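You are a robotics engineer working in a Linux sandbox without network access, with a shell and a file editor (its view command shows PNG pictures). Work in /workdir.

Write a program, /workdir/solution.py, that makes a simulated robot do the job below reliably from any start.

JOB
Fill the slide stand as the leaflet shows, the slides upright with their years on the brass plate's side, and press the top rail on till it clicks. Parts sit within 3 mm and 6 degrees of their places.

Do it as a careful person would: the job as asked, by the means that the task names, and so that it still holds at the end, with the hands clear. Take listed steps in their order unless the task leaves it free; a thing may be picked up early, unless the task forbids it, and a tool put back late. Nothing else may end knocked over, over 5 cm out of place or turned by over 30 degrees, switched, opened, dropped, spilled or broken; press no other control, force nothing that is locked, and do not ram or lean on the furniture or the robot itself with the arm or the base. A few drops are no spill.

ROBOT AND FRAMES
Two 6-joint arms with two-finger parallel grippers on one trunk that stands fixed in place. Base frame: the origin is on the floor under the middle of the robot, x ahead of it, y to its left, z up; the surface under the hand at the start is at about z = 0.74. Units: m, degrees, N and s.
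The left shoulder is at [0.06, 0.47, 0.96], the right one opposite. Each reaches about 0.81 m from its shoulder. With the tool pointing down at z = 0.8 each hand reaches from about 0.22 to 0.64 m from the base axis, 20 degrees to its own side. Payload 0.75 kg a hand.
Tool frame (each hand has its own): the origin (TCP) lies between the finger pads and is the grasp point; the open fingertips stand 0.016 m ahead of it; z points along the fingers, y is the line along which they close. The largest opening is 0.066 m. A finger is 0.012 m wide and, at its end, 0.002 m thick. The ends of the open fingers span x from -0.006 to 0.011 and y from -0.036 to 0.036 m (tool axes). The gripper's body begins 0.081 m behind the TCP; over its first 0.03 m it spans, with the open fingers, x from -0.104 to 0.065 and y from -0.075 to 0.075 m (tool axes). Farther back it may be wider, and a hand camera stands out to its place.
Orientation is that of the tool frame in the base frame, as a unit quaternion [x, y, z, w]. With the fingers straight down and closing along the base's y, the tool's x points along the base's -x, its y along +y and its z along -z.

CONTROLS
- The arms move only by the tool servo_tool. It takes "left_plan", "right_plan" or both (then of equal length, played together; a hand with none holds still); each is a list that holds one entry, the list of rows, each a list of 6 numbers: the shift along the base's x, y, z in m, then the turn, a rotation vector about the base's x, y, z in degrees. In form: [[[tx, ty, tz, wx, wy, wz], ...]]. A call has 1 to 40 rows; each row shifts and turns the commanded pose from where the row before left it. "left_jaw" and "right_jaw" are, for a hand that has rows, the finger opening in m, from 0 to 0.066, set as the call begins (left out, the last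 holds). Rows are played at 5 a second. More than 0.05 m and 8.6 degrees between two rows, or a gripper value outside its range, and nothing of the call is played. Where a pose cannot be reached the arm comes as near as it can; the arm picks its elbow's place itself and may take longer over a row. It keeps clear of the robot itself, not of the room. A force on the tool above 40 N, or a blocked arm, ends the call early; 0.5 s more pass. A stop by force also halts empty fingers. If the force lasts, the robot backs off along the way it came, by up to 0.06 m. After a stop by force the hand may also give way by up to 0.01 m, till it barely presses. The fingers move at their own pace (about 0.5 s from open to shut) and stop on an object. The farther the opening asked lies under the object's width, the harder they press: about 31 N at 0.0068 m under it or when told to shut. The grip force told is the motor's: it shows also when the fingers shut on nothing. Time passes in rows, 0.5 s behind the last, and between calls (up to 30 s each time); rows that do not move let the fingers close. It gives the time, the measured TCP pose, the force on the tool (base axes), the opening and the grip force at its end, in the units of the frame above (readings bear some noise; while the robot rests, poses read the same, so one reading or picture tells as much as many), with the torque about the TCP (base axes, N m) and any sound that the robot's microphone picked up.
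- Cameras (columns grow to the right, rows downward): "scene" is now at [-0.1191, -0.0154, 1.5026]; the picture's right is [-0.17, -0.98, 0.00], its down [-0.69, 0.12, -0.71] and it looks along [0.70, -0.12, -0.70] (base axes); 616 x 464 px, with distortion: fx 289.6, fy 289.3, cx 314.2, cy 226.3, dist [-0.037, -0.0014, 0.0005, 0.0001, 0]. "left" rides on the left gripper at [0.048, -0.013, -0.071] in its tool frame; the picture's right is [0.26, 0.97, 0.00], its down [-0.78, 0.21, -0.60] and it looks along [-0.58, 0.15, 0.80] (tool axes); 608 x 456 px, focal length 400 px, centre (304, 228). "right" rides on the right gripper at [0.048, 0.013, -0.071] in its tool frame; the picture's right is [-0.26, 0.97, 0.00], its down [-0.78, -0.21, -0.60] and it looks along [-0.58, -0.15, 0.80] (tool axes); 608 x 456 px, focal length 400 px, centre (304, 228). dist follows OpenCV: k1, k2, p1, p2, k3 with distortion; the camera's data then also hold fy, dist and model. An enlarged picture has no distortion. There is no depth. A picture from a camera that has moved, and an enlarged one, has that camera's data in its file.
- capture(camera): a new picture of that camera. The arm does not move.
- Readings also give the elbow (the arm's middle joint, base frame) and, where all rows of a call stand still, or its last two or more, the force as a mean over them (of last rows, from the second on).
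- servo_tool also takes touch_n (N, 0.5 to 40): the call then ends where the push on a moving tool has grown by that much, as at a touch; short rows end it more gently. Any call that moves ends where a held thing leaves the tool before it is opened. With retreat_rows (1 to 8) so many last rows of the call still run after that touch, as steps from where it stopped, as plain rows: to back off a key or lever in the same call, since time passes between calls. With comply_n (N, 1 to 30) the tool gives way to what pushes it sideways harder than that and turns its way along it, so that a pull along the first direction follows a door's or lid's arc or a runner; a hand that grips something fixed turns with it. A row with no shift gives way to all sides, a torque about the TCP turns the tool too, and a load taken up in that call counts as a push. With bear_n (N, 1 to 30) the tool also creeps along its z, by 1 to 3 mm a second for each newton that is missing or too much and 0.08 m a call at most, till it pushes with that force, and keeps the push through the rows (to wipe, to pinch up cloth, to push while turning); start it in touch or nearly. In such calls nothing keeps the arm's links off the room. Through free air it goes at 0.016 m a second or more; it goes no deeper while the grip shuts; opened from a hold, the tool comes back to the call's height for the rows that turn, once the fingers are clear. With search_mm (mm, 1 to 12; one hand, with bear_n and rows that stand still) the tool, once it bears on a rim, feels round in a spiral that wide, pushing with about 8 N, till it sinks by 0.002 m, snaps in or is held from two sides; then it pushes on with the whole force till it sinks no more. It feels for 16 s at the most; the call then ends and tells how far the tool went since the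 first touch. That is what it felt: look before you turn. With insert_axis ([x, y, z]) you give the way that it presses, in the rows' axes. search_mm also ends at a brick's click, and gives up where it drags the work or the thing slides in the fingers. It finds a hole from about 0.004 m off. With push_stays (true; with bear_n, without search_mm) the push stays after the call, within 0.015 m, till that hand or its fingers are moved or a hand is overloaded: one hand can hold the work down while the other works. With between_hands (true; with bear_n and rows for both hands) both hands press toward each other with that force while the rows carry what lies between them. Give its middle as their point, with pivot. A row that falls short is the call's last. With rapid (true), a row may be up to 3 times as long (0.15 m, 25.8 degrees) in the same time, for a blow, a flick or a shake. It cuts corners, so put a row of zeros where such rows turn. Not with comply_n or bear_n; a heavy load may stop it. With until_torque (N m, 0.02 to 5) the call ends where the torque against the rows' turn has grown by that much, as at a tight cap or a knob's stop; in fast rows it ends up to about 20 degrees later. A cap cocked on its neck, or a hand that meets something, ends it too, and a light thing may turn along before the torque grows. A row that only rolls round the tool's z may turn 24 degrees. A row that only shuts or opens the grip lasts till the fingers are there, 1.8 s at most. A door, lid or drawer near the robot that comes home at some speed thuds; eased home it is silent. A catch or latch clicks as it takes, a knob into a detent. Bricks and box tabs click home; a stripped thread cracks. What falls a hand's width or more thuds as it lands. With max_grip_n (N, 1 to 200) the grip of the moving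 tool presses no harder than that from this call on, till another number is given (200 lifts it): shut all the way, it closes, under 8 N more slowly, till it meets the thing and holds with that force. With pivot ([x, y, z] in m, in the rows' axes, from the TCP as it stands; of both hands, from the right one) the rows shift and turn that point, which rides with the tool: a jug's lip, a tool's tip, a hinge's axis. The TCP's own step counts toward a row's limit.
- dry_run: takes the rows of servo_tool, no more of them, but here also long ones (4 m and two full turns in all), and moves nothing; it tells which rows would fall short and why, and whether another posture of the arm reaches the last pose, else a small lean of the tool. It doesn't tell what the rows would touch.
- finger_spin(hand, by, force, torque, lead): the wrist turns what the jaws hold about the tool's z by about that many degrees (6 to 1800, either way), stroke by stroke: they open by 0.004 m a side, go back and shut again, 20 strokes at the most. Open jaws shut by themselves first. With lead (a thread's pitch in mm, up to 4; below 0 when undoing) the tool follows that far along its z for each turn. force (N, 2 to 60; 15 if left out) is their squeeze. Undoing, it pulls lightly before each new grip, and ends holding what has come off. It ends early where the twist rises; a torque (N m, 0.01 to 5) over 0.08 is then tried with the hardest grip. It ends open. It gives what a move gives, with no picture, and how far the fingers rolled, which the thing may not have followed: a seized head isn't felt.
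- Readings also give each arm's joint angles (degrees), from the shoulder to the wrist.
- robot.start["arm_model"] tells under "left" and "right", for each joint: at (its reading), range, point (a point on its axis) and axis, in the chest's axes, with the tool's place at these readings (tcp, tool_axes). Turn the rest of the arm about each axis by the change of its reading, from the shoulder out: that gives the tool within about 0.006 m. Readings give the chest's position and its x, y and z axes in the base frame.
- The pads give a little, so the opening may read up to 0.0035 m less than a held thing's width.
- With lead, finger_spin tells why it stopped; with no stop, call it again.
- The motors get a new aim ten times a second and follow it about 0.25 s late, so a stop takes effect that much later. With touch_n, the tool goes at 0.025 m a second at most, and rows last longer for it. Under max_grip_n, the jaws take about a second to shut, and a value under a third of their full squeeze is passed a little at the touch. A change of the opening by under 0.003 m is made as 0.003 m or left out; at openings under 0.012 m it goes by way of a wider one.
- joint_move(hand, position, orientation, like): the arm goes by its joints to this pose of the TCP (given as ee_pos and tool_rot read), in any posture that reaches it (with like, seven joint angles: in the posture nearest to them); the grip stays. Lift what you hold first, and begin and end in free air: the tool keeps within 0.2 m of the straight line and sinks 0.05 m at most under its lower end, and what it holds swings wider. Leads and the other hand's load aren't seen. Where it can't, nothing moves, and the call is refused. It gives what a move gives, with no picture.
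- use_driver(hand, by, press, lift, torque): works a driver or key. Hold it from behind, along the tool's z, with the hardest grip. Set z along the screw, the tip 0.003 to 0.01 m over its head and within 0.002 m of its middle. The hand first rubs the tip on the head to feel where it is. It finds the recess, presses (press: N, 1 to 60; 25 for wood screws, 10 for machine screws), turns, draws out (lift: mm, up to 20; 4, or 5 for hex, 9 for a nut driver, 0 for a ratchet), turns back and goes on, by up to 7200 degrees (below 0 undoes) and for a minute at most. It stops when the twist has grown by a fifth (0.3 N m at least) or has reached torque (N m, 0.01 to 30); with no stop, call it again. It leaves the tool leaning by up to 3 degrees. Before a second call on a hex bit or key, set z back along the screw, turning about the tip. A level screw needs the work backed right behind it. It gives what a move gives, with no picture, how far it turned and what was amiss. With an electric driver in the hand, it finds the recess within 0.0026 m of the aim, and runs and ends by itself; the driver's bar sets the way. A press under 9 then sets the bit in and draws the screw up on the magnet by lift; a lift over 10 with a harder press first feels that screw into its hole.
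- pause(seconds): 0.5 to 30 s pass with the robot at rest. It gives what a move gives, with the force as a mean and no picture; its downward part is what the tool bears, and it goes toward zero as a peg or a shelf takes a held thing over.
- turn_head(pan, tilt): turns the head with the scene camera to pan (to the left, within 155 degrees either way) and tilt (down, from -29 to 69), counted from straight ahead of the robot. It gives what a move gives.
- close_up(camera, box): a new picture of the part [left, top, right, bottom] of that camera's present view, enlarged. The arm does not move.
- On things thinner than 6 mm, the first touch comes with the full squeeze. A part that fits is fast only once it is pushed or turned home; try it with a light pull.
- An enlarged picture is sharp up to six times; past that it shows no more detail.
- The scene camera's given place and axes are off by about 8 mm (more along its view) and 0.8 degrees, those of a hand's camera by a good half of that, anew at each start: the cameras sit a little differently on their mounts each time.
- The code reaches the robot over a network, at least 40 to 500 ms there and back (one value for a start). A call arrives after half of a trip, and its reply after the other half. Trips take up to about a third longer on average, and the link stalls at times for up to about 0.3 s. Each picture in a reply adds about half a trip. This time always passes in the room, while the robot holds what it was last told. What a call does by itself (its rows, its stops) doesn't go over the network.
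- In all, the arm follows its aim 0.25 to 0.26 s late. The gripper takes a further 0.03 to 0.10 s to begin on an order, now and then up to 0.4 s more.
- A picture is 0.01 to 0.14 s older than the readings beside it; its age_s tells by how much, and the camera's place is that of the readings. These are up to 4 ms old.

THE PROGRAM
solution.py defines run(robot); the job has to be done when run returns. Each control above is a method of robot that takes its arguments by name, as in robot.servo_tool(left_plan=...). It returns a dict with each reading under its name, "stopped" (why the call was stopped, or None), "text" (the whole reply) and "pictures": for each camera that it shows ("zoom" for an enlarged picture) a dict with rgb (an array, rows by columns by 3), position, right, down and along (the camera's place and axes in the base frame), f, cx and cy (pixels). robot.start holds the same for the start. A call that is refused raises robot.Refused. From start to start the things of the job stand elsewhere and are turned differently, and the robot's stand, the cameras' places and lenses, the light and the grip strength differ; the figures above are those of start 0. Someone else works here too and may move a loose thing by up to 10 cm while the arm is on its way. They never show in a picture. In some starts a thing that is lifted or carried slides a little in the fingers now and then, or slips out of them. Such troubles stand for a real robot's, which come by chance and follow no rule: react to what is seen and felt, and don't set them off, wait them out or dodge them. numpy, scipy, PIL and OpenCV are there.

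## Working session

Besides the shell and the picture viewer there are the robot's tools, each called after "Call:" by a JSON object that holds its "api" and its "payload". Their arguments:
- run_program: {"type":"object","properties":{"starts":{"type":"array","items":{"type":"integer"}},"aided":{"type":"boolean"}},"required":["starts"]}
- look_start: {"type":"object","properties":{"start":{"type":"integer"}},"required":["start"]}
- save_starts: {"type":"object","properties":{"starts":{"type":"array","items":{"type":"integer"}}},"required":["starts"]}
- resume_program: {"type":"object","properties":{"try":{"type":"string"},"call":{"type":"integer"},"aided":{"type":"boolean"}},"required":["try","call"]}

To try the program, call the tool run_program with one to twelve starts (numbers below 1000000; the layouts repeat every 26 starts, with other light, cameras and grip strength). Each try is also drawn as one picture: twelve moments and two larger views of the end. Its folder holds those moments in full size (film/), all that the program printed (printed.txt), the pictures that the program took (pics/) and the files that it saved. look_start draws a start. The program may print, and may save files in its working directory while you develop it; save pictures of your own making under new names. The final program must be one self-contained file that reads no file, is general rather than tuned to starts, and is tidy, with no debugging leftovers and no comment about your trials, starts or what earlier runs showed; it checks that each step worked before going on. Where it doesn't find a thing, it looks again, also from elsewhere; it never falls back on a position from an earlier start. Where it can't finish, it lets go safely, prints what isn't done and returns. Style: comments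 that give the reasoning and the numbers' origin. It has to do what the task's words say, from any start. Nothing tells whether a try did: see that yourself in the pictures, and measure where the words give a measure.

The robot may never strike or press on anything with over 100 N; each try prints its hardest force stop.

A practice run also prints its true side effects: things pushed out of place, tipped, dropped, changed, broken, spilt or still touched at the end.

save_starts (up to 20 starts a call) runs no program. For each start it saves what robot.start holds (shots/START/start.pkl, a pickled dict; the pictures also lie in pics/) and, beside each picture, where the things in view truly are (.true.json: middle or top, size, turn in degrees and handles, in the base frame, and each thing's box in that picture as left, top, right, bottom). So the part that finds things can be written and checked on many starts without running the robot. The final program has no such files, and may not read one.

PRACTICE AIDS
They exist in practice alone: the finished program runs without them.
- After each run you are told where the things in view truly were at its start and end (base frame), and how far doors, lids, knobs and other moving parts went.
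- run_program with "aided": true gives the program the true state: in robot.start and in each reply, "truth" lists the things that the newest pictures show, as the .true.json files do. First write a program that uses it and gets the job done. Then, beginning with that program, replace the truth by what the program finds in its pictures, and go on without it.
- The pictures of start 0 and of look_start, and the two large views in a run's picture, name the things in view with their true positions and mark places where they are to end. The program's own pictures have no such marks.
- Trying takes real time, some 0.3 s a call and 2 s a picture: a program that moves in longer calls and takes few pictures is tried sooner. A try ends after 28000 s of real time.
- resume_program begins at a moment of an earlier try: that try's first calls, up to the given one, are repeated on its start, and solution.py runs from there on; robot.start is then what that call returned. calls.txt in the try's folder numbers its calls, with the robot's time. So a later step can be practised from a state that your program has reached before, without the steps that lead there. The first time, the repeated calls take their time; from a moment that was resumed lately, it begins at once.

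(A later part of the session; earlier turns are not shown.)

```bash
cd /workdir; ls -la . src dev runs | head -120; wc -l src/*.py dev/*.py
```

```text
.:
total 92
drwxr-xr-x  8 agent agent  4096 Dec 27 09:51 .
drwxr-xr-x 22 root  root   4096 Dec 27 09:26 ..
drwxr-xr-x  2 agent agent  4096 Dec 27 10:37 dev
drwxr-xr-x  2 agent agent  4096 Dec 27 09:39 pics
drwxr-xr-x 25 agent agent  4096 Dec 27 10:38 runs
drwxr-xr-x 28 agent agent  4096 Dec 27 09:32 shots
-rw-r--r--  1 agent agent 59760 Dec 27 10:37 solution.py
drwxr-xr-x  2 agent agent  4096 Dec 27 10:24 src
drwxr-xr-x  3 agent agent  4096 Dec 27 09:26 start0

dev:
total 132
drwxr-xr-x 2 agent agent 4096 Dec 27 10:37 .
drwxr-xr-x 8 agent agent 4096 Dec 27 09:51 ..
-rw-r--r-- 1 agent agent 3114 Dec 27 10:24 aid.py
-rw-r--r-- 1 agent agent  340 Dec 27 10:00 build.py
-rw-r--r-- 1 agent agent  794 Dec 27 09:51 colours.py
-rw-r--r-- 1 agent agent 1111 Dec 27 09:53 dv.py
-rw-r--r-- 1 agent agent 1155 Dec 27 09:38 e1.py
-rw-r--r-- 1 agent agent 1786 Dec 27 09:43 e2.py
-rw-r--r-- 1 agent agent 2245 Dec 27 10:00 e3.py
-rw-r--r-- 1 agent agent 1071 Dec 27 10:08 e4.py
-rw-r--r-- 1 agent agent 1577 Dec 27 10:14 e5.py
-rw-r--r-- 1 agent agent  762 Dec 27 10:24 e6.py
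-rw-r--r-- 1 agent agent  871 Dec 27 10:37 e7.py
-rw-r--r-- 1 agent agent 2604 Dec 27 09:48 fd2.py
-rw-r--r-- 1 agent agent 8877 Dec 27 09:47 finger.pkl
-rw-r--r-- 1 agent agent 4231 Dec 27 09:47 fitdims.py
-rw-r--r-- 1 agent agent 3064 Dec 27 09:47 fitfinger.py
-rw-r--r-- 1 agent agent 1477 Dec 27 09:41 kin0.py
-rw-r--r-- 1 agent agent  598 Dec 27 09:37 layouts.py
-rw-r--r-- 1 agent agent  457 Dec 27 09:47 mount.pkl
-rw-r--r-- 1 agent agent  509 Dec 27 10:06 ov.py
-rw-r--r-- 1 agent agent  632 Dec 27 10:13 p.py
-rw-r--r-- 1 agent agent 1207 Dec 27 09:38 sheet.py
-rw-r--r-- 1 agent agent 2413 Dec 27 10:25 sim.py
-rw-r--r-- 1 agent agent 1145 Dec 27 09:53 t1.py
-rw-r--r-- 1 agent agent  534 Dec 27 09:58 t2.py
-rw-r--r-- 1 agent agent 2090 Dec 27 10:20 t3.py
-rw-r--r-- 1 agent agent 6168 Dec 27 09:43 vis0.py
-rw-r--r-- 1 agent agent 2974 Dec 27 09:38 xlib.py

runs:
total 100
drwxr-xr-x 25 agent agent 4096 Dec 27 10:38 .
drwxr-xr-x  8 agent agent 4096 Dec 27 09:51 ..
drwxr-xr-x  3 agent agent 4096 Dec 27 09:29 002_start1
drwxr-xr-x  4 agent agent 4096 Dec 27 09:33 004_start0
drwxr-xr-x  4 agent agent 4096 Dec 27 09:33 004_start8
drwxr-xr-x  4 agent agent 4096 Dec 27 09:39 005_start3
drwxr-xr-x  4 agent agent 4096 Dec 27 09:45 006_start3
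drwxr-xr-x  4 agent agent 4096 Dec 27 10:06 007_start12
drwxr-xr-x  4 agent agent 4096 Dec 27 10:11 008_start10
drwxr-xr-x  4 agent agent 4096 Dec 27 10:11 008_start9
drwxr-xr-x  4 agent agent 4096 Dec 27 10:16 009_start10
drwxr-xr-x  4 agent agent 4096 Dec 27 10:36 010_start13
drwxr-xr-x  4 agent agent 4096 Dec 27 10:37 010_start4
drwxr-xr-x  4 agent agent 4096 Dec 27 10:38 011_start0
drwxr-xr-x  4 agent agent 4096 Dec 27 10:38 011_start1
drwxr-xr-x  4 agent agent 4096 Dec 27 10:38 011_start12
drwxr-xr-x  4 agent agent 4096 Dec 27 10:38 011_start14
drwxr-xr-x  4 agent agent 4096 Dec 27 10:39 011_start17
drwxr-xr-x  4 agent agent 4096 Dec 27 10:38 011_start2
drwxr-xr-x  4 agent agent 4096 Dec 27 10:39 011_start21
drwxr-xr-x  4 agent agent 4096 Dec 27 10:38 011_start23
drwxr-xr-x  4 agent agent 4096 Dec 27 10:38 011_start3
drwxr-xr-x  4 agent agent 4096 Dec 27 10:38 011_start5
drwxr-xr-x  4 agent agent 4096 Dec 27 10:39 011_start7
drwxr-xr-x  4 agent agent 4096 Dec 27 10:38 011_start9

src:
total 68
drwxr-xr-x 2 agent agent  4096 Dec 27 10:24 .
drwxr-xr-x 8 agent agent  4096 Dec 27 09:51 ..
-rw-r--r-- 1 agent agent  6496 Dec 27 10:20 a_geom.py
-rw-r--r-- 1 agent agent 14901 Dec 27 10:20 b_vis.py
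-rw-r--r-- 1 agent agent 11496 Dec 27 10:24 c_arm.py
-rw-r--r-- 1 agent agent  6898 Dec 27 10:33 d_plan.py
-rw-r--r-- 1 agent agent 15980 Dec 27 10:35 f_job.py
   156 src/a_geom.py
   278 src/b_vis.py
   241 src/c_arm.py
   121 src/d_plan.py
   315 src/f_job.py
    53 dev/aid.py
     4 dev/build.py
    10 dev/colours.py
    18 dev/dv.py
    30 dev/e1.py
    37 dev/e2.py
    41 dev/e3.py
    18 dev/e4.py
    23 dev/e5.py
    15 dev/e6.py
    14 dev/e7.py
    33 dev/fd2.py
    66 dev/fitdims.py
    50 dev/fitfinger.py
    33 dev/kin0.py
    15 dev/layouts.py
    11 dev/ov.py
    11 dev/p.py
    25 dev/sheet.py
    49 dev/sim.py
    18 dev/t1.py
    11 dev/t2.py
    41 dev/t3.py
   127 dev/vis0.py
    61 dev/xlib.py
  1925 total
```

```bash
cd /workdir; cat src/a_geom.py src/b_vis.py
```

```text
import itertools

import cv2
import numpy as np
from scipy.ndimage import uniform_filter1d
from scipy.sparse import coo_matrix
from scipy.sparse.csgraph import dijkstra
from scipy.spatial import ConvexHull
from scipy.spatial.transform import Rotation

# --------------------------------------------------------------------------------------
# Poses (4 x 4 matrices, metres)
# --------------------------------------------------------------------------------------
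inv = np.linalg.inv
norm = np.linalg.norm
UP = np.array([0.0, 0.0, 1.0])
DOWN = np.diag([-1.0, 1.0, -1.0])       # tool axes with the fingers straight down


def pose(R=np.eye(3), p=(0, 0, 0)):
    T = np.eye(4)
    T[:3, :3], T[:3, 3] = R, p
    return T


def shift(x=0.0, y=0.0, z=0.0):
    return pose(p=(x, y, z))


def turn(axis, degrees):
    c, s = np.cos(np.radians(degrees)), np.sin(np.radians(degrees))
    i, j = {"x": (1, 2), "y": (2, 0), "z": (0, 1)}[axis]
    T = np.eye(4)
    T[i, i], T[i, j], T[j, i], T[j, j] = c, -s, s, c
    return T


def carry(T, points):
    return np.asarray(points) @ T[:3, :3].T + T[:3, 3]


def gap(A, B):
    """The shift (m) and turn (rad), in base axes, that take pose B to pose A."""
    return np.r_[A[:3, 3] - B[:3, 3], Rotation.from_matrix(A[:3, :3] @ B[:3, :3].T).as_rotvec()]


def nudge(T, d):
    """Pose T shifted by d[:3] and turned about its own origin by d[3:], in base axes."""
    return pose(Rotation.from_rotvec(d[3:]).as_matrix() @ T[:3, :3], T[:3, 3] + d[:3])


def yaw_of(T):
    return np.degrees(np.arctan2(T[..., 1, 0], T[..., 0, 0]))


def lean_of(T):
    return np.degrees(np.arccos(np.clip(T[2, 2], -1, 1)))


def wrap(degrees):
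    return (degrees + 180) % 360 - 180


def on_table(x, y, yaw):
    """The pose of something that lies on the table; arrays give an array of poses."""
    x, y, yaw = np.broadcast_arrays(x, y, np.radians(yaw))
    T = np.tile(shift(z=TABLE), x.shape + (1, 1))
    T[..., 0, 0], T[..., 0, 1], T[..., 0, 3] = np.cos(yaw), -np.sin(yaw), x
    T[..., 1, 0], T[..., 1, 1], T[..., 1, 3] = np.sin(yaw), np.cos(yaw), y
    return T


def flattened(T):
    return on_table(T[0, 3], T[1, 3], yaw_of(T))


def spread(mm, degrees):
    """Six standard deviations (m, rad) from one or three each in mm and in degrees."""
    return np.r_[np.ones(3) * mm / 1000, np.ones(3) * np.radians(degrees)]


# --------------------------------------------------------------------------------------
# The things, as unions of convex parts. Sizes were measured in enlarged pictures.
# --------------------------------------------------------------------------------------
TABLE = 0.74
BASE_TOP = 0.0217       # stand: top of the wooden base; origin under its middle, x along the
POST_TOP = 0.132        # row of posts, the brass plate on the -y side
PITCH = 0.0592          # from post to post
SIDE = 0.05             # slide: a square 3 mm thick; origin in its middle, the year on -y
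RAIL_TOP = 0.019        # rail: 200 x 21 mm, origin under its middle, open side down
RAIL_SKIRT = 0.008      # so far the rail comes down over the posts


class Part:
    """A convex solid with its faces (planes) and edges (two corners, two faces)."""

    def __init__(self, corners, stuff):
        self.corners, self.stuff = np.array(corners, float), stuff
        hull = ConvexHull(self.corners)
        planes, face = [], []
        for eq in hull.equations:
            same = [i for i, q in enumerate(planes) if np.abs(eq - q).max() < 1e-6]
            face.append(same[0] if same else len(planes))
            if not same:
                planes.append(eq)
        self.planes = np.array(planes)
        self.edges = np.array([[*np.delete(tri, k), face[i], face[near[k]]]
                               for i, (tri, near) in enumerate(zip(hull.simplices, hull.neighbors))
                               for k in range(3) if near[k] > i and face[near[k]] != face[i]])

    def hit(self, origin, rays):
        """How many ray lengths it is to the part, per ray (inf for a miss)."""
        slope = rays @ self.planes[:, :3].T
        slope[np.abs(slope) < 1e-12] = 1e-12
        t = -(self.planes[:, :3] @ origin + self.planes[:, 3]) / slope
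        enter = np.where(slope < 0, t, -np.inf).max(1)
        leave = np.where(slope > 0, t, np.inf).min(1)
        return np.where((enter < leave) & (leave > 0), enter, np.inf)


def block(x, y, z, stuff, radius=0.0):
    """A box of half sizes x and y between the heights z; bevels stand in for rounded edges."""
    cuts = radius * 0.586 * (1 - np.eye(3)) if radius else [(0, 0, 0)]
    y = y if isinstance(y, tuple) else (-y, y)
    return Part([(sx * (x - c[0]), Y - sy * c[1], Z - sz * c[2]) for sx in (-1, 1)
                 for sy, Y in zip((-1, 1), y) for sz, Z in zip((-1, 1), z) for c in cuts], stuff)


def stand_parts():
    parts = [block(0.12, 0.0448, (0.001, BASE_TOP), "wood", 0.0032)]
    for x in PITCH * np.array([-1.5, -0.5, 0.5, 1.5]):
        # An H in section: two cheeks 4 mm apart that flare to 8.4 mm, and a tapered web.
        cheek = [(0.002, BASE_TOP), (0.006, BASE_TOP), (0.006, POST_TOP), (0.0042, POST_TOP),
                 (0.002, POST_TOP - 0.0057)]
        web = [(0.0039, BASE_TOP), (0.0039, POST_TOP - 0.004), (0.0018, POST_TOP)]
        for s in (-1, 1):
            parts.append(Part([(x + a, s * y, z) for a in (-0.0069, 0.0069) for y, z in cheek], "black"))
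        parts.append(Part([(x + s * w, y, z) for s in (-1, 1) for y in (-0.002, 0.002) for w, z in web], "black"))
    return parts


def finger_parts(opening):
    """The two fingers in the tool frame: wedges from the tip to 64 mm behind the TCP."""
    tip = np.array([(x, y, 0.0168) for x in (-0.0018, 0.0082) for y in (0.0, 0.0017)])
    mid = np.array([(x, y, -0.02) for x in (-0.0148, 0.01555) for y in (0.0035, 0.0179)])
    wedge = np.vstack([tip, tip + 2.2 * (mid - tip)]) + [0, opening / 2, 0]
    return [Part(wedge * [1, s, 1], "finger") for s in (-1, 1)]


STAND = stand_parts()
RAIL = [block(0.1, 0.0103, (RAIL_SKIRT, RAIL_TOP), "black", 0.0012), block(0.1, 0.0103, (0, RAIL_SKIRT), "black")]
HOLDER = [block(0.072, y, (0.008, 0.018), "wood") for y in ((-0.06, -0.037), (-0.033, 0.033), (0.037, 0.06))]
HOLDER.append(block(0.072, 0.06, (0, 0.008), "wood"))
SEATS = [shift(x, y, 0.008 + SIDE / 2) for x, y in ((-0.038, -0.035), (0.038, -0.035), (0, 0.035))]
COLOURS = ("red", "yellow", "blue", "green", "white", "purple")
SLIDE = {c: [block(SIDE / 2, 0.0015, (-SIDE / 2, SIDE / 2), c)] for c in COLOURS}


class Thing:
    """Something on the table or in a hand, and where it is believed to be."""

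    def __init__(self, name, parts, T, bulk=()):
        self.name, self.parts, self.T = name, parts, T
        self.bulk = bulk        # boxes to keep the hands out of: half length, half width, height


# --------------------------------------------------------------------------------------
# Seeing: the outline of a model is laid over the picture and pulled onto its edges
# --------------------------------------------------------------------------------------
# Hue of each frame as (log R/G, log B/G) against the white table, from enlarged pictures.
HUE = {"red": (0.95, -0.15), "yellow": (0.22, -1.35), "blue": (-0.35, 0.5),
       "green": (-0.5, -0.45), "purple": (0.32, 0.55), "white": (0.0, 0.0)}


def colour_cast(rgb):
    """The camera's hue for white, from a picture whose brighter half is mostly table."""
    log = np.log(rgb.reshape(-1, 3)[::7] + 6.0)
    light = log.mean(1)
    bright = log[light >= np.percentile(light, 60)]
    return np.median(bright - bright[:, 1:2], axis=0)


class View:
    """One picture, without distortion, and the pose T of its camera."""

    def __init__(self, picture, cast, T=None):
        rgb, self.f = picture["rgb"], picture["f"]
        self.centre = np.array([picture["cx"], picture["cy"]]) - 0.5    # in array indices
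        if picture.get("dist") is not None:
            K = np.array([[self.f, 0, picture["cx"]], [0, picture["fy"], picture["cy"]], [0, 0, 1]])
            square = K.copy()
            square[1, 1] = self.f
            rgb = cv2.undistort(rgb, K, np.asarray(picture["dist"], float), None, square)
        self.T = camera_pose(picture) if T is None else T
        self.size = np.array(rgb.shape[1::-1])
        self.rgb = cv2.GaussianBlur(rgb.astype(np.float32), (0, 0), 0.7)
        log = np.log(cv2.GaussianBlur(self.rgb, (0, 0), 0.7) + 6) - cast.astype(np.float32)
        self.light = log.mean(2)
        self.hue = log[..., [0, 2]] - log[..., 1:2]
        self.free = np.ones(rgb.shape[:2], np.uint8)                    # 0 where hidden
        self.likeness_of, self.edges_of = {}, {}

    def project(self, points):
        c = carry(inv(self.T), points)
        return c[..., :2] / np.maximum(c[..., 2:], 1e-3) * self.f + self.centre

    def rays(self, pixels):
        flat = (np.asarray(pixels, float) - self.centre) / self.f
        return np.concatenate([flat, np.ones_like(flat[..., :1])], -1) @ self.T[:3, :3].T

    def hide(self, thing, margin=4):
        """Rules out the pixels that a thing in front of all others covers."""
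        for part in thing.parts:
            hull = cv2.convexHull(self.project(carry(thing.T, part.corners)).clip(-9e3, 9e3).astype(np.int32))
            cv2.fillConvexPoly(self.free, hull, 0)
            cv2.polylines(self.free, [hull], True, 0, 2 * margin)
        self.edges_of = {}

    def at(self, image, pixels):
        """The image's values at pixels (any shape, ending in column, row)."""
        p = np.asarray(pixels, np.float32).reshape(len(pixels), -1, 2)
        out = cv2.remap(image, p[..., 0], p[..., 1], cv2.INTER_LINEAR, borderMode=cv2.BORDER_REPLICATE)
        return out.reshape(np.shape(pixels)[:-1] + image.shape[2:])

    def shows(self, pixels):
        inside = ((pixels > 3) & (pixels < self.size - 4)).all(-1)
        p = np.where(inside[..., None], pixels, 0).round().astype(int)
        return inside & (self.free[p[..., 1], p[..., 0]] > 0)

    def likeness(self, stuff):
        """An image that is higher on that stuff than around it, by 1 or more at a clear edge."""
        if stuff not in self.likeness_of:
            if stuff in ("black", "finger"):
                image = -self.light / 0.35
            elif stuff == "wood":
                image = (self.hue[..., 0] - self.hue[..., 1]) / 0.25
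            else:
                image = -np.minimum(norm(self.hue - np.float32(HUE[stuff]), axis=2), 0.7) / 0.25
                if stuff == "white":
                    image = image + self.light / 0.7
            self.likeness_of[stuff] = image.astype(np.float32)
        return self.likeness_of[stuff]

    def edge_map(self, stuff, direction):
        """At a third of the size: how much each place speaks for (up to 0.65) or against
        (-0.35) an outline of that stuff which faces in one of 16 directions; 0 if hidden."""
        if (stuff, direction) not in self.edges_of:
            w, h = self.size // 3
            small = cv2.resize(self.likeness(stuff)[:3 * h, :3 * w], (w, h), interpolation=cv2.INTER_AREA)
            gx, gy = (cv2.Sobel(small, -1, a, 1 - a) / 4 for a in (1, 0))
            steep = np.hypot(gx, gy) + 1e-6
            angle = direction * np.pi / 8
            facing = np.clip(-(gx * np.cos(angle) + gy * np.sin(angle)) / steep, 0, 1).astype(np.float32)
            free = cv2.erode(self.free, np.ones((5, 5)))[1:3 * h:3, 1:3 * w:3]
            votes = cv2.GaussianBlur(cv2.dilate(np.minimum(steep, 1) * facing ** 8 * free, None), (3, 3), 0)
            self.edges_of[stuff, direction] = np.pad((votes - 0.35) * free, 2 * SEARCH).astype(np.float32)
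        return self.edges_of[stuff, direction]


SEARCH = 45     # thirds of pixels: 7 degrees and 15 mm at 0.15 m make some 130 pixels at worst


def camera_pose(picture):
    axes = np.array([picture["right"], picture["down"], picture["along"]], float).T
    return pose(Rotation.from_matrix(axes).as_matrix(), picture["position"])


def first_hit(view, things, rays):
    """Per ray from the camera: how many ray lengths to the first part, and that part's stuff."""
    best, stuff = np.full(len(rays), np.inf), np.full(len(rays), "", "U8")
    for thing in things:
        back = inv(thing.T)
        origin, local = carry(back, view.T[:3, 3]), rays @ back[:3, :3].T
        for part in thing.parts:
            t = part.hit(origin, local)
            stuff[t < best] = part.stuff
            best = np.minimum(best, t)
    return best, stuff


def outline(view, things, others=(), step=5.0, border=0):
    """Points on the visible outline of things, every few pixels: their places, the picture
    directions that lead out of the thing there, and their stuff."""
    places, normals, stuffs = [np.zeros((0, 3))], [np.zeros((0, 2))], []
    for thing in things:
        to_camera = inv(view.T) @ thing.T
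        eye = inv(to_camera)[:3, 3]
        for part in thing.parts:
            front = part.planes[:, :3] @ eye + part.planes[:, 3] > 0
            corners = carry(to_camera, part.corners)
            for a, b, f, g in part.edges[front[part.edges[:, 2]] != front[part.edges[:, 3]]]:
                A, B = sorted((corners[a], corners[b]), key=lambda c: c[2])
                if B[2] < 0.031:
                    continue
                if A[2] < 0.03:
                    A = A + (B - A) * (0.03 - A[2]) / (B[2] - A[2])
                run = (B[:2] / B[2] - A[:2] / A[2]) * view.f
                n = min(int(norm(run) / step + 0.3), 400)
                if n:
                    s = (np.arange(n)[:, None] + 0.5) / n
                    places.append(A + (B - A) * s * A[2] / (s * A[2] + (1 - s) * B[2]))
                    across = np.cross(A, B)
                    out = -np.sign(across @ corners.mean(0)) * across[:2] / norm(across[:2])
                    normals.append(np.tile(out, (n, 1)))
                    stuffs += [part.stuff] * n
    places, normals, stuffs = carry(view.T, np.vstack(places)), np.vstack(normals), np.array(stuffs, "U8")
    pixels = view.project(places)
    keep = ((pixels > -border) & (pixels < view.size + border)).all(1)
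    places, normals, stuffs, pixels = places[keep], normals[keep], stuffs[keep], pixels[keep]
    scene, rays = [*things, *others], places - view.T[:3, 3]
    keep = first_hit(view, scene, rays)[0] > 1 - 0.0005 / norm(rays, axis=1)
    for beside in (1, 3):       # black on black, or wood on wood, makes no edge
        keep &= first_hit(view, scene, view.rays(pixels + beside * normals))[1] != stuffs
    return places[keep], normals[keep], stuffs[keep]


def edge_offsets(view, pixels, normals, stuffs, reach):
    """How many pixels along its normal the best edge lies from each point (nan for none)."""
    s = np.arange(-reach - 2, reach + 2.1, 0.5)
    line = pixels[:, None] + s[:, None] * normals[:, None]
    along = normals[:, None, ::-1] * [1.5, -1.5]
    colour = sum(view.at(view.rgb, line + k * along) for k in (-1, 0, 1)) / 3
    step = norm(colour[:, 4:] - colour[:, :-4], axis=2)
    drop = np.zeros_like(step)
    for stuff in set(stuffs):
        like = view.at(view.likeness(stuff), line[stuffs == stuff])
        drop[stuffs == stuff] = like[:, :-4] - like[:, 4:]
    drop[stuffs == "white"] = np.maximum(drop[stuffs == "white"], 0.2)      # may be darker than the table
    s, line = s[2:-2], line[:, 2:-2]
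    merit = np.minimum(drop, 1.5) * np.exp(-0.5 * (s / reach) ** 2) * (step > 6) * (drop > 0.12) * view.shows(line)
    merit[:, 1:-1] *= (step[:, 1:-1] >= step[:, 2:]) & (step[:, 1:-1] >= step[:, :-2])
    k = merit[:, 1:-1].argmax(1) + 1
    a, b, c = (step[np.arange(len(k)), k + i] for i in (-1, 0, 1))
    offset = s[k] + 0.25 * (a - c) / np.minimum(a - 2 * b + c, -1e-6)       # top of the parabola
    return np.where(merit[np.arange(len(k)), k] > 0, offset, np.nan)


class Fit:
    """A rigid motion that brings things onto their edges in one or more views. The motion is
    reckoned in `frame`, where `sigma` says how far each of its six parts is expected to go."""

    def __init__(self, views, things, others, frame, sigma, start=np.zeros(6)):
        self.views, self.things, self.others = views, things, others
        self.frame, self.sigma, self.d = frame, sigma, np.array(start)
        self.points = self.agree = 0
        self.information = np.diag(sigma ** -2.0)

    @property
    def motion(self):
        return self.frame @ nudge(np.eye(4), self.d) @ inv(self.frame)

    @property
    def share(self):
        return self.agree / max(self.points, 1)

    @property
    def score(self):
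        return self.agree - 0.4 * self.points - 1.5 * np.sum((self.d / self.sigma) ** 2)

    def good(self, share=0.6, points=30):
        return self.share >= share and self.agree >= points

    def refine(self, reaches=(6, 4, 3, 2, 2)):
        for reach in reaches:
            moved = [Thing(t.name, t.parts, self.motion @ t.T) for t in self.things]
            rows, offsets, self.points = [np.zeros((0, 6))], [np.zeros(0)], 0
            for view in self.views:
                places, normals, stuffs = outline(view, moved, self.others)
                pixels = view.project(places)
                shown = view.shows(pixels)
                if shown.any():
                    places, normals, pixels = places[shown], normals[shown], pixels[shown]
                    offsets.append(edge_offsets(view, pixels, normals, stuffs[shown], reach))
                    # pixels along the normal per metre of shift, and per radian of turn
                    depth = carry(inv(view.T), places)[:, 2:]
                    pull = np.c_[normals * view.f, -np.sum(normals * (pixels - view.centre), 1)] / depth
                    pull = pull @ view.T[:3, :3].T @ self.frame[:3, :3]
                    rows.append(np.c_[pull, np.cross(carry(inv(self.frame), places) - self.d[:3], pull)])
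                    self.points += len(places)
            J, r = np.vstack(rows), np.concatenate(offsets)
            J, r = J[np.isfinite(r)], r[np.isfinite(r)]
            step = np.zeros(6)
            for width in (reach, reach / 2, reach / 3, reach / 4):      # stray edges count less and less
                weight = 1 / (1 + ((r - J @ step) / width) ** 2) ** 2 / (reach / 2) ** 2
                self.information = J.T @ (J * weight[:, None]) + np.diag(self.sigma ** -2.0)
                step = np.linalg.solve(self.information, J.T @ (weight * r) - self.d / self.sigma ** 2)
            self.d = gap(nudge(nudge(np.eye(4), self.d), step), np.eye(4))
            self.agree = int(np.sum(np.abs(r - J @ step) < 1.0))
        return self


def fit_near(views, things, others, frame, sigma):
    return Fit(views, things, others, frame, sigma).refine()


def fit_wide(view, things, others, frame, sigma, guesses=60):
    """Like fit_near, for things that may be far from where they are expected: outlines for
    many likely motions are slid over the picture, and the best matches are refined."""
    tried = [Fit([view], things, others, frame, sigma)]
    places, normals, stuffs = outline(view, things, others, step=7.0, border=60)
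    if len(places) > 5:
        pick = np.linspace(0, len(places) - 1, min(len(places), 170)).astype(int)
        places, normals, stuffs = places[pick], normals[pick], stuffs[pick]
        maps = [view.edge_map(s, int(round(np.arctan2(n[1], n[0]) * 8 / np.pi)) % 16) for s, n in zip(stuffs, normals)]
        near = view.shows(view.project(places))
        middle = places[near if near.sum() > 5 else slice(None)].mean(0)

        def seen(d, points):
            return view.project(carry(frame @ nudge(np.eye(4), d) @ inv(frame), points))

        # The likeliest motion for a given shift of the middle in the picture.
        J = np.array([seen(1e-4 * e, middle) - seen(np.zeros(6), middle) for e in np.eye(6)]).T * 1e4
        scatter = inv(J * sigma ** 2 @ J.T + np.eye(2))
        explain = (J * sigma ** 2).T @ scatter
        slid = 3.0 * (np.indices((2 * SEARCH + 1,) * 2)[::-1].transpose(1, 2, 0) - SEARCH)
        unlikely = np.einsum("yxi,ij,yxj->yx", slid, scatter, slid)
        limit = np.array(maps[0].shape[::-1]) - 2 * SEARCH - 1
        rng, found = np.random.default_rng(0), []
        for k in range(guesses):
            # Later guesses stay close to the best ones so far.
            around = sorted(found, key=lambda f: -f[0])[k % 4][1] if k >= guesses // 2 else np.zeros(6)
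            d = rng.normal(size=6) * sigma * (0 if k == 0 else 0.5 if k >= guesses // 2 else 1)
            d = around + d - explain @ (J @ d)
            cells = ((seen(d, places) - 1) / 3).round().astype(int) + SEARCH
            votes = -0.7 * np.einsum("yxi,ij,yxj->yx", slid + J @ d, scatter, slid + J @ d) if k else -0.7 * unlikely
            for image, (x, y) in zip(maps, cells):
                if 0 <= x <= limit[0] and 0 <= y <= limit[1]:
                    votes = votes + image[y:y + 2 * SEARCH + 1, x:x + 2 * SEARCH + 1]
            best = np.unravel_index(votes.argmax(), votes.shape)
            found.append((votes[best], d + explain @ slid[best]))
        for _, d in sorted(found, key=lambda f: -f[0]):
            if len(tried) < 5 and all(np.abs(seen(d, places) - seen(t.d, places)).max() > 9 for t in tried[1:]):
                tried.append(Fit([view], things, others, frame, sigma, d))
    return max((fit.refine((10, 7, 4, 3)) for fit in tried), key=lambda fit: fit.score).refine((3, 2, 2))
```

```bash
cd /workdir; cat src/c_arm.py src/d_plan.py
```

```text
# --------------------------------------------------------------------------------------
# The arms
# --------------------------------------------------------------------------------------
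SHOULDER = {"left": np.array([0.06, 0.47, 0.96]), "right": np.array([0.06, -0.47, 0.96])}
UPPER_ARM, FOREARM, HAND = 0.3058, 0.3, 0.2     # from the arm model in robot.start
UPPER_ARM_BEND = 11.2                           # degrees; the elbow stands ahead of the upper arm
OPEN = 0.066
CLEAR = 0.965       # TCP height at which a hanging slide passes the posts (0.872) with 4 cm to spare


class Trouble(Exception):
    """A step did not work out; the text says how."""


def posture(side, T):
    """Shoulder-to-wrist distance and the six joint angles (elbow up) for tool poses."""
    wrist = T[..., :3, 3] - HAND * T[..., :3, 2] - SHOULDER[side]
    stretch, (x, y, z) = norm(wrist, axis=-1), np.moveaxis(wrist, -1, 0)
    waist, slope = np.arctan2(y, x), np.arctan2(np.hypot(x, y), z)
    upper, fore = (np.arccos(np.clip((a * a + stretch ** 2 - b * b) / (2 * a * stretch), -1, 1))
                   for a, b in ((UPPER_ARM, FOREARM), (FOREARM, UPPER_ARM)))
    shoulder, pitch = slope - upper - np.radians(UPPER_ARM_BEND), slope + fore
    along = np.stack([np.cos(waist) * np.sin(pitch), np.sin(waist) * np.sin(pitch), np.cos(pitch)], -1)
    across = np.stack([-np.sin(waist), np.cos(waist), 0 * waist], -1)
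    M = np.stack([np.cross(across, along), across, along], -2) @ T[..., :3, :3]     # tool in forearm axes
    return stretch, np.degrees([waist, shoulder, pitch - shoulder, np.arctan2(M[..., 1, 2], M[..., 0, 2]),
                                np.arccos(np.clip(M[..., 2, 2], -1, 1)), np.arctan2(M[..., 2, 1], -M[..., 2, 0])])


def tool_pose(side, q):
    """The tool pose for six joint angles."""
    return (shift(*SHOULDER[side]) @ turn("z", q[0]) @ turn("y", q[1] + UPPER_ARM_BEND) @ shift(z=UPPER_ARM)
            @ turn("y", q[2] - UPPER_ARM_BEND) @ shift(z=FOREARM)
            @ turn("z", q[3]) @ turn("y", q[4]) @ turn("z", q[5]) @ shift(z=HAND))


def slack(side, T):
    """How far (m) a pose is inside the arm's range; a degree counts as 3 mm. The limits are
    those of the arm model, and 0.6 m for the stretched arm."""
    stretch, q = posture(side, T)
    degrees = np.min([70 - q[1], 160 - q[2], 100 - abs(q[3]), 126 - q[4], q[4] - 15, 175 - abs(q[5])], axis=0)
    return np.minimum(0.6 - stretch, 0.003 * degrees)


def drawn_in(side, T):
    """T, shifted towards the shoulder as far as needed to keep the arm from stretching out."""
    wrist = T[:3, 3] - HAND * T[:3, 2] - SHOULDER[side]
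    excess = max(1 - np.sqrt(0.592 ** 2 - wrist[2] ** 2) / norm(wrist[:2]), 0)
    return shift(*-excess * wrist[:2]) @ T


def route(side, A, B, step, degrees=7.5):
    """Poses along the straight way from A to B; the wrist rolls the way round that is open."""
    axis = np.cross(A[:3, 2], B[:3, 2])
    tilt = axis * np.arctan2(norm(axis), A[:3, 2] @ B[:3, 2]) / max(norm(axis), 1e-9)
    roll = yaw_of(inv(nudge(A, np.r_[0, 0, 0, tilt])) @ B)
    roll += 360 * round((posture(side, B)[1][5] - posture(side, A)[1][5] - roll) / 360)
    d = np.r_[B[:3, 3] - A[:3, 3], tilt]
    n = int(np.ceil(max(norm(d[:3]) / step, np.hypot(np.degrees(norm(tilt)), roll) / degrees, 0.1)))
    return [nudge(A, d * s) @ turn("z", roll * s) for s in np.arange(1, n + 1) / n]


def at_height(T, z):
    return shift(z=z - T[2, 3]) @ T


class Link:
    """The robot and its newest readings."""

    def __init__(self, robot):
        self.robot, self.now = robot, robot.start

    def call(self, control, **arguments):
        reply = getattr(self.robot, control)(**arguments)
        if "left_ee_pos" in reply:
            self.now = reply
        return reply


class Arm:
    """One arm. Three poses of its tool are kept apart: the commanded one, the one the motors
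    read (joint friction lies between the two), and the true one, which only the camera shows.
    All targets given to the methods are true poses."""

    def __init__(self, link, side):
        self.link, self.side = link, side
        self.sense = np.zeros(6)                            # which way each joint last moved
        self.resume()
        self.errors = []                                    # (reading, true pose less reading)
        picture = link.now["pictures"][side]
        self.mount = inv(self.read) @ camera_pose(picture)
        self.cast = colour_cast(picture["rgb"])
        self.home = pose(DOWN, (0.28, 0.44 * np.sign(SHOULDER[side][1]), 1.06))

    def reading(self, name):
        return self.link.now[f"{self.side}_{name}"]

    @property
    def read(self):
        return pose(Rotation.from_quat(self.reading("tool_rot")).as_matrix(), self.reading("ee_pos"))

    def error(self, T):
        """True pose less reading near T, from the looks taken so far: near and recent ones
        count most. Unseen errors are taken to be zero."""
        total, weights = np.zeros(6), 1e-5
        for age, (where, error) in enumerate(reversed(self.errors)):
            d = gap(T, nudge(where, error))
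            weight = 0.7 ** min(age, 6) / (0.03 + norm(d[:3]) / 0.05 + norm(d[3:]) / 0.4) ** 3
            total, weights = total + weight * error, weights + weight
        return total / weights

    @property
    def true(self):
        if self.errors and np.array_equal(self.errors[-1][0], self.read):
            return nudge(*self.errors[-1])
        return nudge(self.read, self.error(nudge(self.read, self.error(self.read))))

    def learn(self, true):
        self.errors = [e for e in self.errors if not np.array_equal(e[0], self.read)]
        self.errors.append((self.read, gap(true, self.read)))

    def to_reading(self, T):
        return nudge(T, -self.error(T))

    def slack(self, T):
        """As slack(), for true poses that lie close together."""
        error = self.error(np.reshape(T, (-1, 4, 4))[0])
        read = np.array(T)
        read[..., :3, :3] = Rotation.from_rotvec(-error[3:]).as_matrix() @ read[..., :3, :3]
        read[..., :3, 3] -= error[:3]
        return slack(self.side, read)

    def lead(self, q):
        """The command at which the joints come to rest at q. Each stops short on the side it
        came from; the shoulder's friction and sag grow with the arm's reach. (Degrees, measured
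        by stepping the joints to and fro.)"""
        reach = UPPER_ARM * np.sin(np.radians(q[1] + UPPER_ARM_BEND)) + FOREARM * np.sin(np.radians(q[1] + q[2]))
        friction = np.array([0.1, 0.15 + 1.35 * reach, 0.45, 0.18, 0.25, 0.1])
        return tool_pose(self.side, q + friction * self.sense + [0, 1.3 - 3.7 * reach, 0.15, 0, -0.9, 0])

    def play(self, readings, jaw=None, touching=False, **options):
        """Leads the tool through these poses, as they are to be read; without any it holds still.
        A stop that was not asked for is trouble."""
        rows, q = [], posture(self.side, self.aim)[1]
        for k, T in enumerate(readings):
            before, q = q, posture(self.side, drawn_in(self.side, T))[1]
            self.sense = np.clip(self.sense + (q - before) / 0.1, -1, 1)
            # A first row takes up the friction, so that all joints set off together.
            for command in [self.lead(before)] * (k == 0) + [self.lead(q)]:
                d = gap(command, self.command)
                n = int(max(norm(d[:3]) / 0.049, np.degrees(norm(d[3:])) / 8.5)) + 1
                rows += [[*(d[:3] / n).tolist(), *np.degrees(d[3:] / n).tolist()]] * n
                self.command = command
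        if jaw is not None:
            options[self.side + "_jaw"] = float(jaw)
        rows = rows or [[0.0] * 6] * 3
        for first in range(0, len(rows), 40):
            reply = self.link.call("servo_tool", **{self.side + "_plan": [rows[first:first + 40]]}, **options)
            if reply["stopped"]:
                self.resume()
                if "touch_n" in options:
                    return reply
                raise Trouble(f"the {self.side} arm was stopped: {reply['stopped']}")
        if touching:
            self.aim = readings[-1] if readings else self.aim
        elif readings:      # a third of each miss is noise, which must not be chased
            self.aim = self.read
            self.command = nudge(self.command, 0.7 * gap(self.lead(posture(self.side, self.aim)[1]), self.command))
        return reply

    def resume(self):
        """Takes the command to be where the tool stands."""
        self.aim = self.read
        self.command = self.lead(posture(self.side, self.aim)[1])

    def grip(self, jaw, **options):
        self.play([], jaw, **options)
        return self.reading("width")

    def glide(self, *targets, step=0.035, **options):
        poses = [self.aim]
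        for T in targets:
            poses += route(self.side, poses[-1], self.to_reading(T), step)
        return self.play(poses[1:], **options)

    def move_by(self, x=0.0, y=0.0, z=0.0, step=0.01, **options):
        return self.play(route(self.side, self.aim, shift(x, y, z) @ self.aim, step), **options)

    def travel(self, target, **options):
        """Up to the clear height, across, and down to the target."""
        here = self.true
        over = at_height(target, max(target[2, 3], CLEAR))
        self.glide(*([at_height(here, CLEAR)] if here[2, 3] < CLEAR - 0.01 else []), over, target, **options)

    def settle(self, target, within=0.001, **options):
        """Moves slowly to the target, and again while the reading is off it."""
        wanted = self.to_reading(target)
        for _ in range(3):
            self.play(route(self.side, self.aim, wanted, 0.012), **options)
            miss = gap(wanted, self.read)
            if norm(miss[:2]) < within and abs(miss[2]) < 2 * within:
                break
        return miss

    def fingers(self, tool):
        return Thing("fingers", finger_parts(self.reading("width")), tool)

    def look(self):
        picture = self.link.call("capture", camera=self.side)["pictures"][self.side]
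        view = View(picture, self.cast, self.true @ self.mount)
        view.hide(self.fingers(self.true))
        return view

    def find_mount(self):
        """The camera sits up to 12 mm off its given place; the fingers' outline shows where."""
        view = self.look()
        view.T, view.free[:] = self.mount, 1
        fingers, sigma = [self.fingers(np.eye(4))], spread([4, 4, 7], 0.25)
        fits = [fit_wide(view, fingers, [], self.mount, sigma)]
        fits += [Fit([view], fingers, [], self.mount, sigma, [0, 0, z, 0, 0, 0]).refine((30, 20, 10, 6, 3, 2))
                 for z in (-0.012, 0, 0.012)]
        fit = max(fits, key=lambda f: f.score)
        if fit.good(0.7):
            self.mount = inv(fit.motion) @ self.mount
        return fit.good(0.7)

    def locate(self, view, things, others=(), mm=7.0, degrees=3.0):
        """Fits the things in the hand camera's view and learns from that where the hand truly
        is. Returns the fit, or None if the things are not where they should be."""
        tool, sigma = self.true, spread(mm, degrees)
        fit = fit_near([view], things, others, tool, sigma)
        if not fit.good(0.75):
            fit = max(fit, fit_wide(view, things, others, tool, sigma), key=lambda f: f.score)
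        trace("locate", view, fit)
        if not fit.good(0.55):
            return None
        self.learn(inv(fit.motion) @ tool)
        view.T = self.true @ self.mount
        return fit


# --------------------------------------------------------------------------------------
# Grips (the tool's pose in the frame of the thing), and ways across the table
# --------------------------------------------------------------------------------------
STAND_BULK = [(0.12, 0.045, BASE_TOP), (0.1, 0.011, POST_TOP + RAIL_TOP - RAIL_SKIRT)]
RAIL_BULK = [(0.1, 0.011, RAIL_TOP)]
HOLDER_BULK = [(0.072, 0.06, 0.018), (0.064, 0.037, 0.008 + SIDE)]
# The underside of the gripper's body, as the task gives it.
BODY = np.array([(x, y, -0.081) for x in np.linspace(-0.104, 0.065, 7) for y in np.linspace(-0.075, 0.075, 7)])
# The free table top: its front edge is at x = 0.19, and the leaflet stands behind x = 0.75.
ROOM = np.array([[0.2, -0.52], [0.74, 0.52]])


def slide_grip(tilt):
    """A slide is taken by its side edges, 14 mm deep, with the camera on the year's side. From
    there the camera sees both the slide and the posts. Tilting towards that side adds reach."""
    return shift(z=SIDE / 2 - 0.0085) @ turn("x", tilt) @ turn("z", 90) @ pose(DOWN) @ shift(-0.003, 0, -0.011)


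def top_grip(x, z, spin, tilt, roll=0):
    """A grip from above with the pads' middle at (x, 0, z). At spin 0 and 180 the jaws close
    across the thing; tilt turns about the line of closing, roll turns that line out of level."""
    return (shift(x, 0, z) @ turn("x", roll) @ turn("z", spin) @ pose(DOWN) @ turn("y", tilt)
            @ shift(-0.003, 0, -0.011))


def top_grips(xs, z, spins, tilts, rolls=(0,)):
    """Grips with their drawbacks: upright ones near the middle guide a thing best."""
    return [(top_grip(x, z + abs(roll) / 3000, spin, tilt, roll), abs(x) / 0.03 + abs(tilt) / 25 + abs(roll) / 4)
            for x, spin, tilt, roll in itertools.product(xs, spins, tilts, rolls)]


TILTS = (0, -15, 15, -30, 30, -45, 45)
POST_GRIPS = top_grips(PITCH * np.array([-1.5, -0.5, 0.5, 1.5]), POST_TOP - 0.022, (0, 90, 180, 270), TILTS)
RAIL_GRIPS = top_grips((0, -0.04, 0.04, -0.08, 0.08), 0.012, (0, 180), TILTS, (0, -16, 16))
CAPPING_GRIPS = top_grips((0, -0.015, 0.015), 0.012, (0, 180), (0, -10, 10, -20, 20, -30, 30))
CAP = shift(z=POST_TOP - RAIL_SKIRT)    # the rail's place on the stand
CAPPED_GRIPS = [(CAP @ G, cost) for G, cost in top_grips((0, -0.04, 0.04, -0.085, 0.085), 0.009, (0, 180), TILTS)]


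def body_clearance(T, things):
    """How far the gripper's body keeps from the table and from things, for tool poses T."""
    points = BODY @ np.swapaxes(T[..., :3, :3], -1, -2) + T[..., None, :3, 3]
    least = points[..., 2].min(-1) - TABLE
    for thing in things:
        local = carry(inv(thing.T), points)
        local[..., :2] = np.abs(local[..., :2])
        for box in thing.bulk:
            least = np.minimum(least, (local - box).max(-1).min(-1))
    return least


class Floor:
    """All the ways in which one thing can lie on the table, in steps of 15 mm and 7.5 degrees,
    and the cheapest way to slide it to each of them."""

    def __init__(self, thing, obstacles, grips):
        self.x, self.y = (p + 0.015 * np.arange(*np.round((ends - p) / 0.015)) for p, ends in zip(thing.T[:2, 3], ROOM.T))
        self.yaw = yaw_of(thing.T) + 7.5 * np.arange(48)
        self.places = np.stack(np.meshgrid(self.x, self.y, self.yaw, indexing="ij"), -1)
        room = self.room(thing, obstacles)
        in_reach = False
        for wrist in np.unique(np.round([carry(G, [0, 0, -HAND]) for G, _ in grips], 2), axis=0):
            x, y, z = self.where(wrist)
            for sx, sy, sz in SHOULDER.values():
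                in_reach = in_reach | ((x - sx) ** 2 + (y - sy) ** 2 < 0.585 ** 2 - (z - sz) ** 2)
        index = np.arange(room.size).reshape(room.shape)
        start = index[np.abs(self.x - thing.T[0, 3]).argmin(), np.abs(self.y - thing.T[1, 3]).argmin(), 0]
        passable = (room > 0.001) & in_reach | (index == start)
        passable[[0, -1]] = passable[:, [0, -1]] = False
        # A step costs its length, times a toll that grows steeply near other things.
        toll, edges = 1 + (0.02 / (room.ravel() + 0.001)) ** 2, []
        for step in list(itertools.product((-1, 0, 1), repeat=3))[:13]:
            both = passable & np.roll(passable, step, (0, 1, 2))
            a, b = index[both], np.roll(index, step, (0, 1, 2))[both]
            edges.append((norm(np.multiply(step, [0.015, 0.015, 0.011])) * (toll[a] + toll[b]) / 2, a, b))
        cost, a, b = map(np.concatenate, zip(*edges))
        graph = coo_matrix((cost, (a, b)), shape=(index.size,) * 2)
        self.cost, self.previous = dijkstra(graph, False, start, return_predecessors=True)

    def where(self, point):
        """x, y and z of a point of the thing, as arrays that broadcast over all places."""
        x, y, z = (on_table(0, 0, self.yaw)[:, :3] @ [*point, 1]).T
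        return self.x[:, None, None] + x, self.y[:, None] + y, z

    def room(self, thing, obstacles, pixel=0.002):
        """Per place, the gap between the thing's rim and the obstacles or the table's rim."""
        free = np.zeros(((ROOM[1] - ROOM[0]) / pixel).astype(int)[::-1], np.uint8)
        free[1:-1, 1:-1] = 1
        for other in obstacles:
            corners = carry(other.T, np.array([(1, 1, 0), (1, -1, 0), (-1, -1, 0), (-1, 1, 0)]) * other.bulk[0])
            cv2.fillConvexPoly(free, ((corners[:, :2] - ROOM[0]) / pixel).round().astype(np.int32), 0)
        distance = cv2.distanceTransform(free, cv2.DIST_L2, 5).T * pixel
        (a, b, _), room = thing.bulk[0], np.inf
        for x, y in itertools.product(np.linspace(-a, a, 17), np.linspace(-b, b, 2 + int(b / 0.009))):
            if abs(x) == a or abs(y) == b:
                cells = zip(self.where((x, y, 0)), ROOM[0], distance.shape)
                room = np.minimum(room, distance[tuple(((p - low) / pixel).round().astype(int).clip(0, n - 1) for p, low, n in cells)])
        return room

    def way(self, penalty):
        """The poses on the way to the place where cost and penalty are least, or None. The
        penalty is a function of poses; the cheapest places are asked first."""
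        places = self.places.reshape(-1, 3)
        order = np.argsort(self.cost)[:np.isfinite(self.cost).sum()]
        least, nodes = np.inf, None
        for first in range(0, len(order), 1500):
            batch = order[first:first + 1500]
            if self.cost[batch[0]] < least:
                total = self.cost[batch] + penalty(on_table(*places[batch].T))
                if total.min() < least:
                    least, nodes = total.min(), [batch[total.argmin()]]
        if nodes is None:
            return None
        while self.previous[nodes[-1]] >= 0:
            nodes.append(self.previous[nodes[-1]])
        places = places[nodes[::-1]]
        places[:, 2] = np.degrees(np.unwrap(np.radians(places[:, 2])))
        places[1:-1] = uniform_filter1d(places, 3, axis=0)[1:-1]
        return on_table(*places.T)
```

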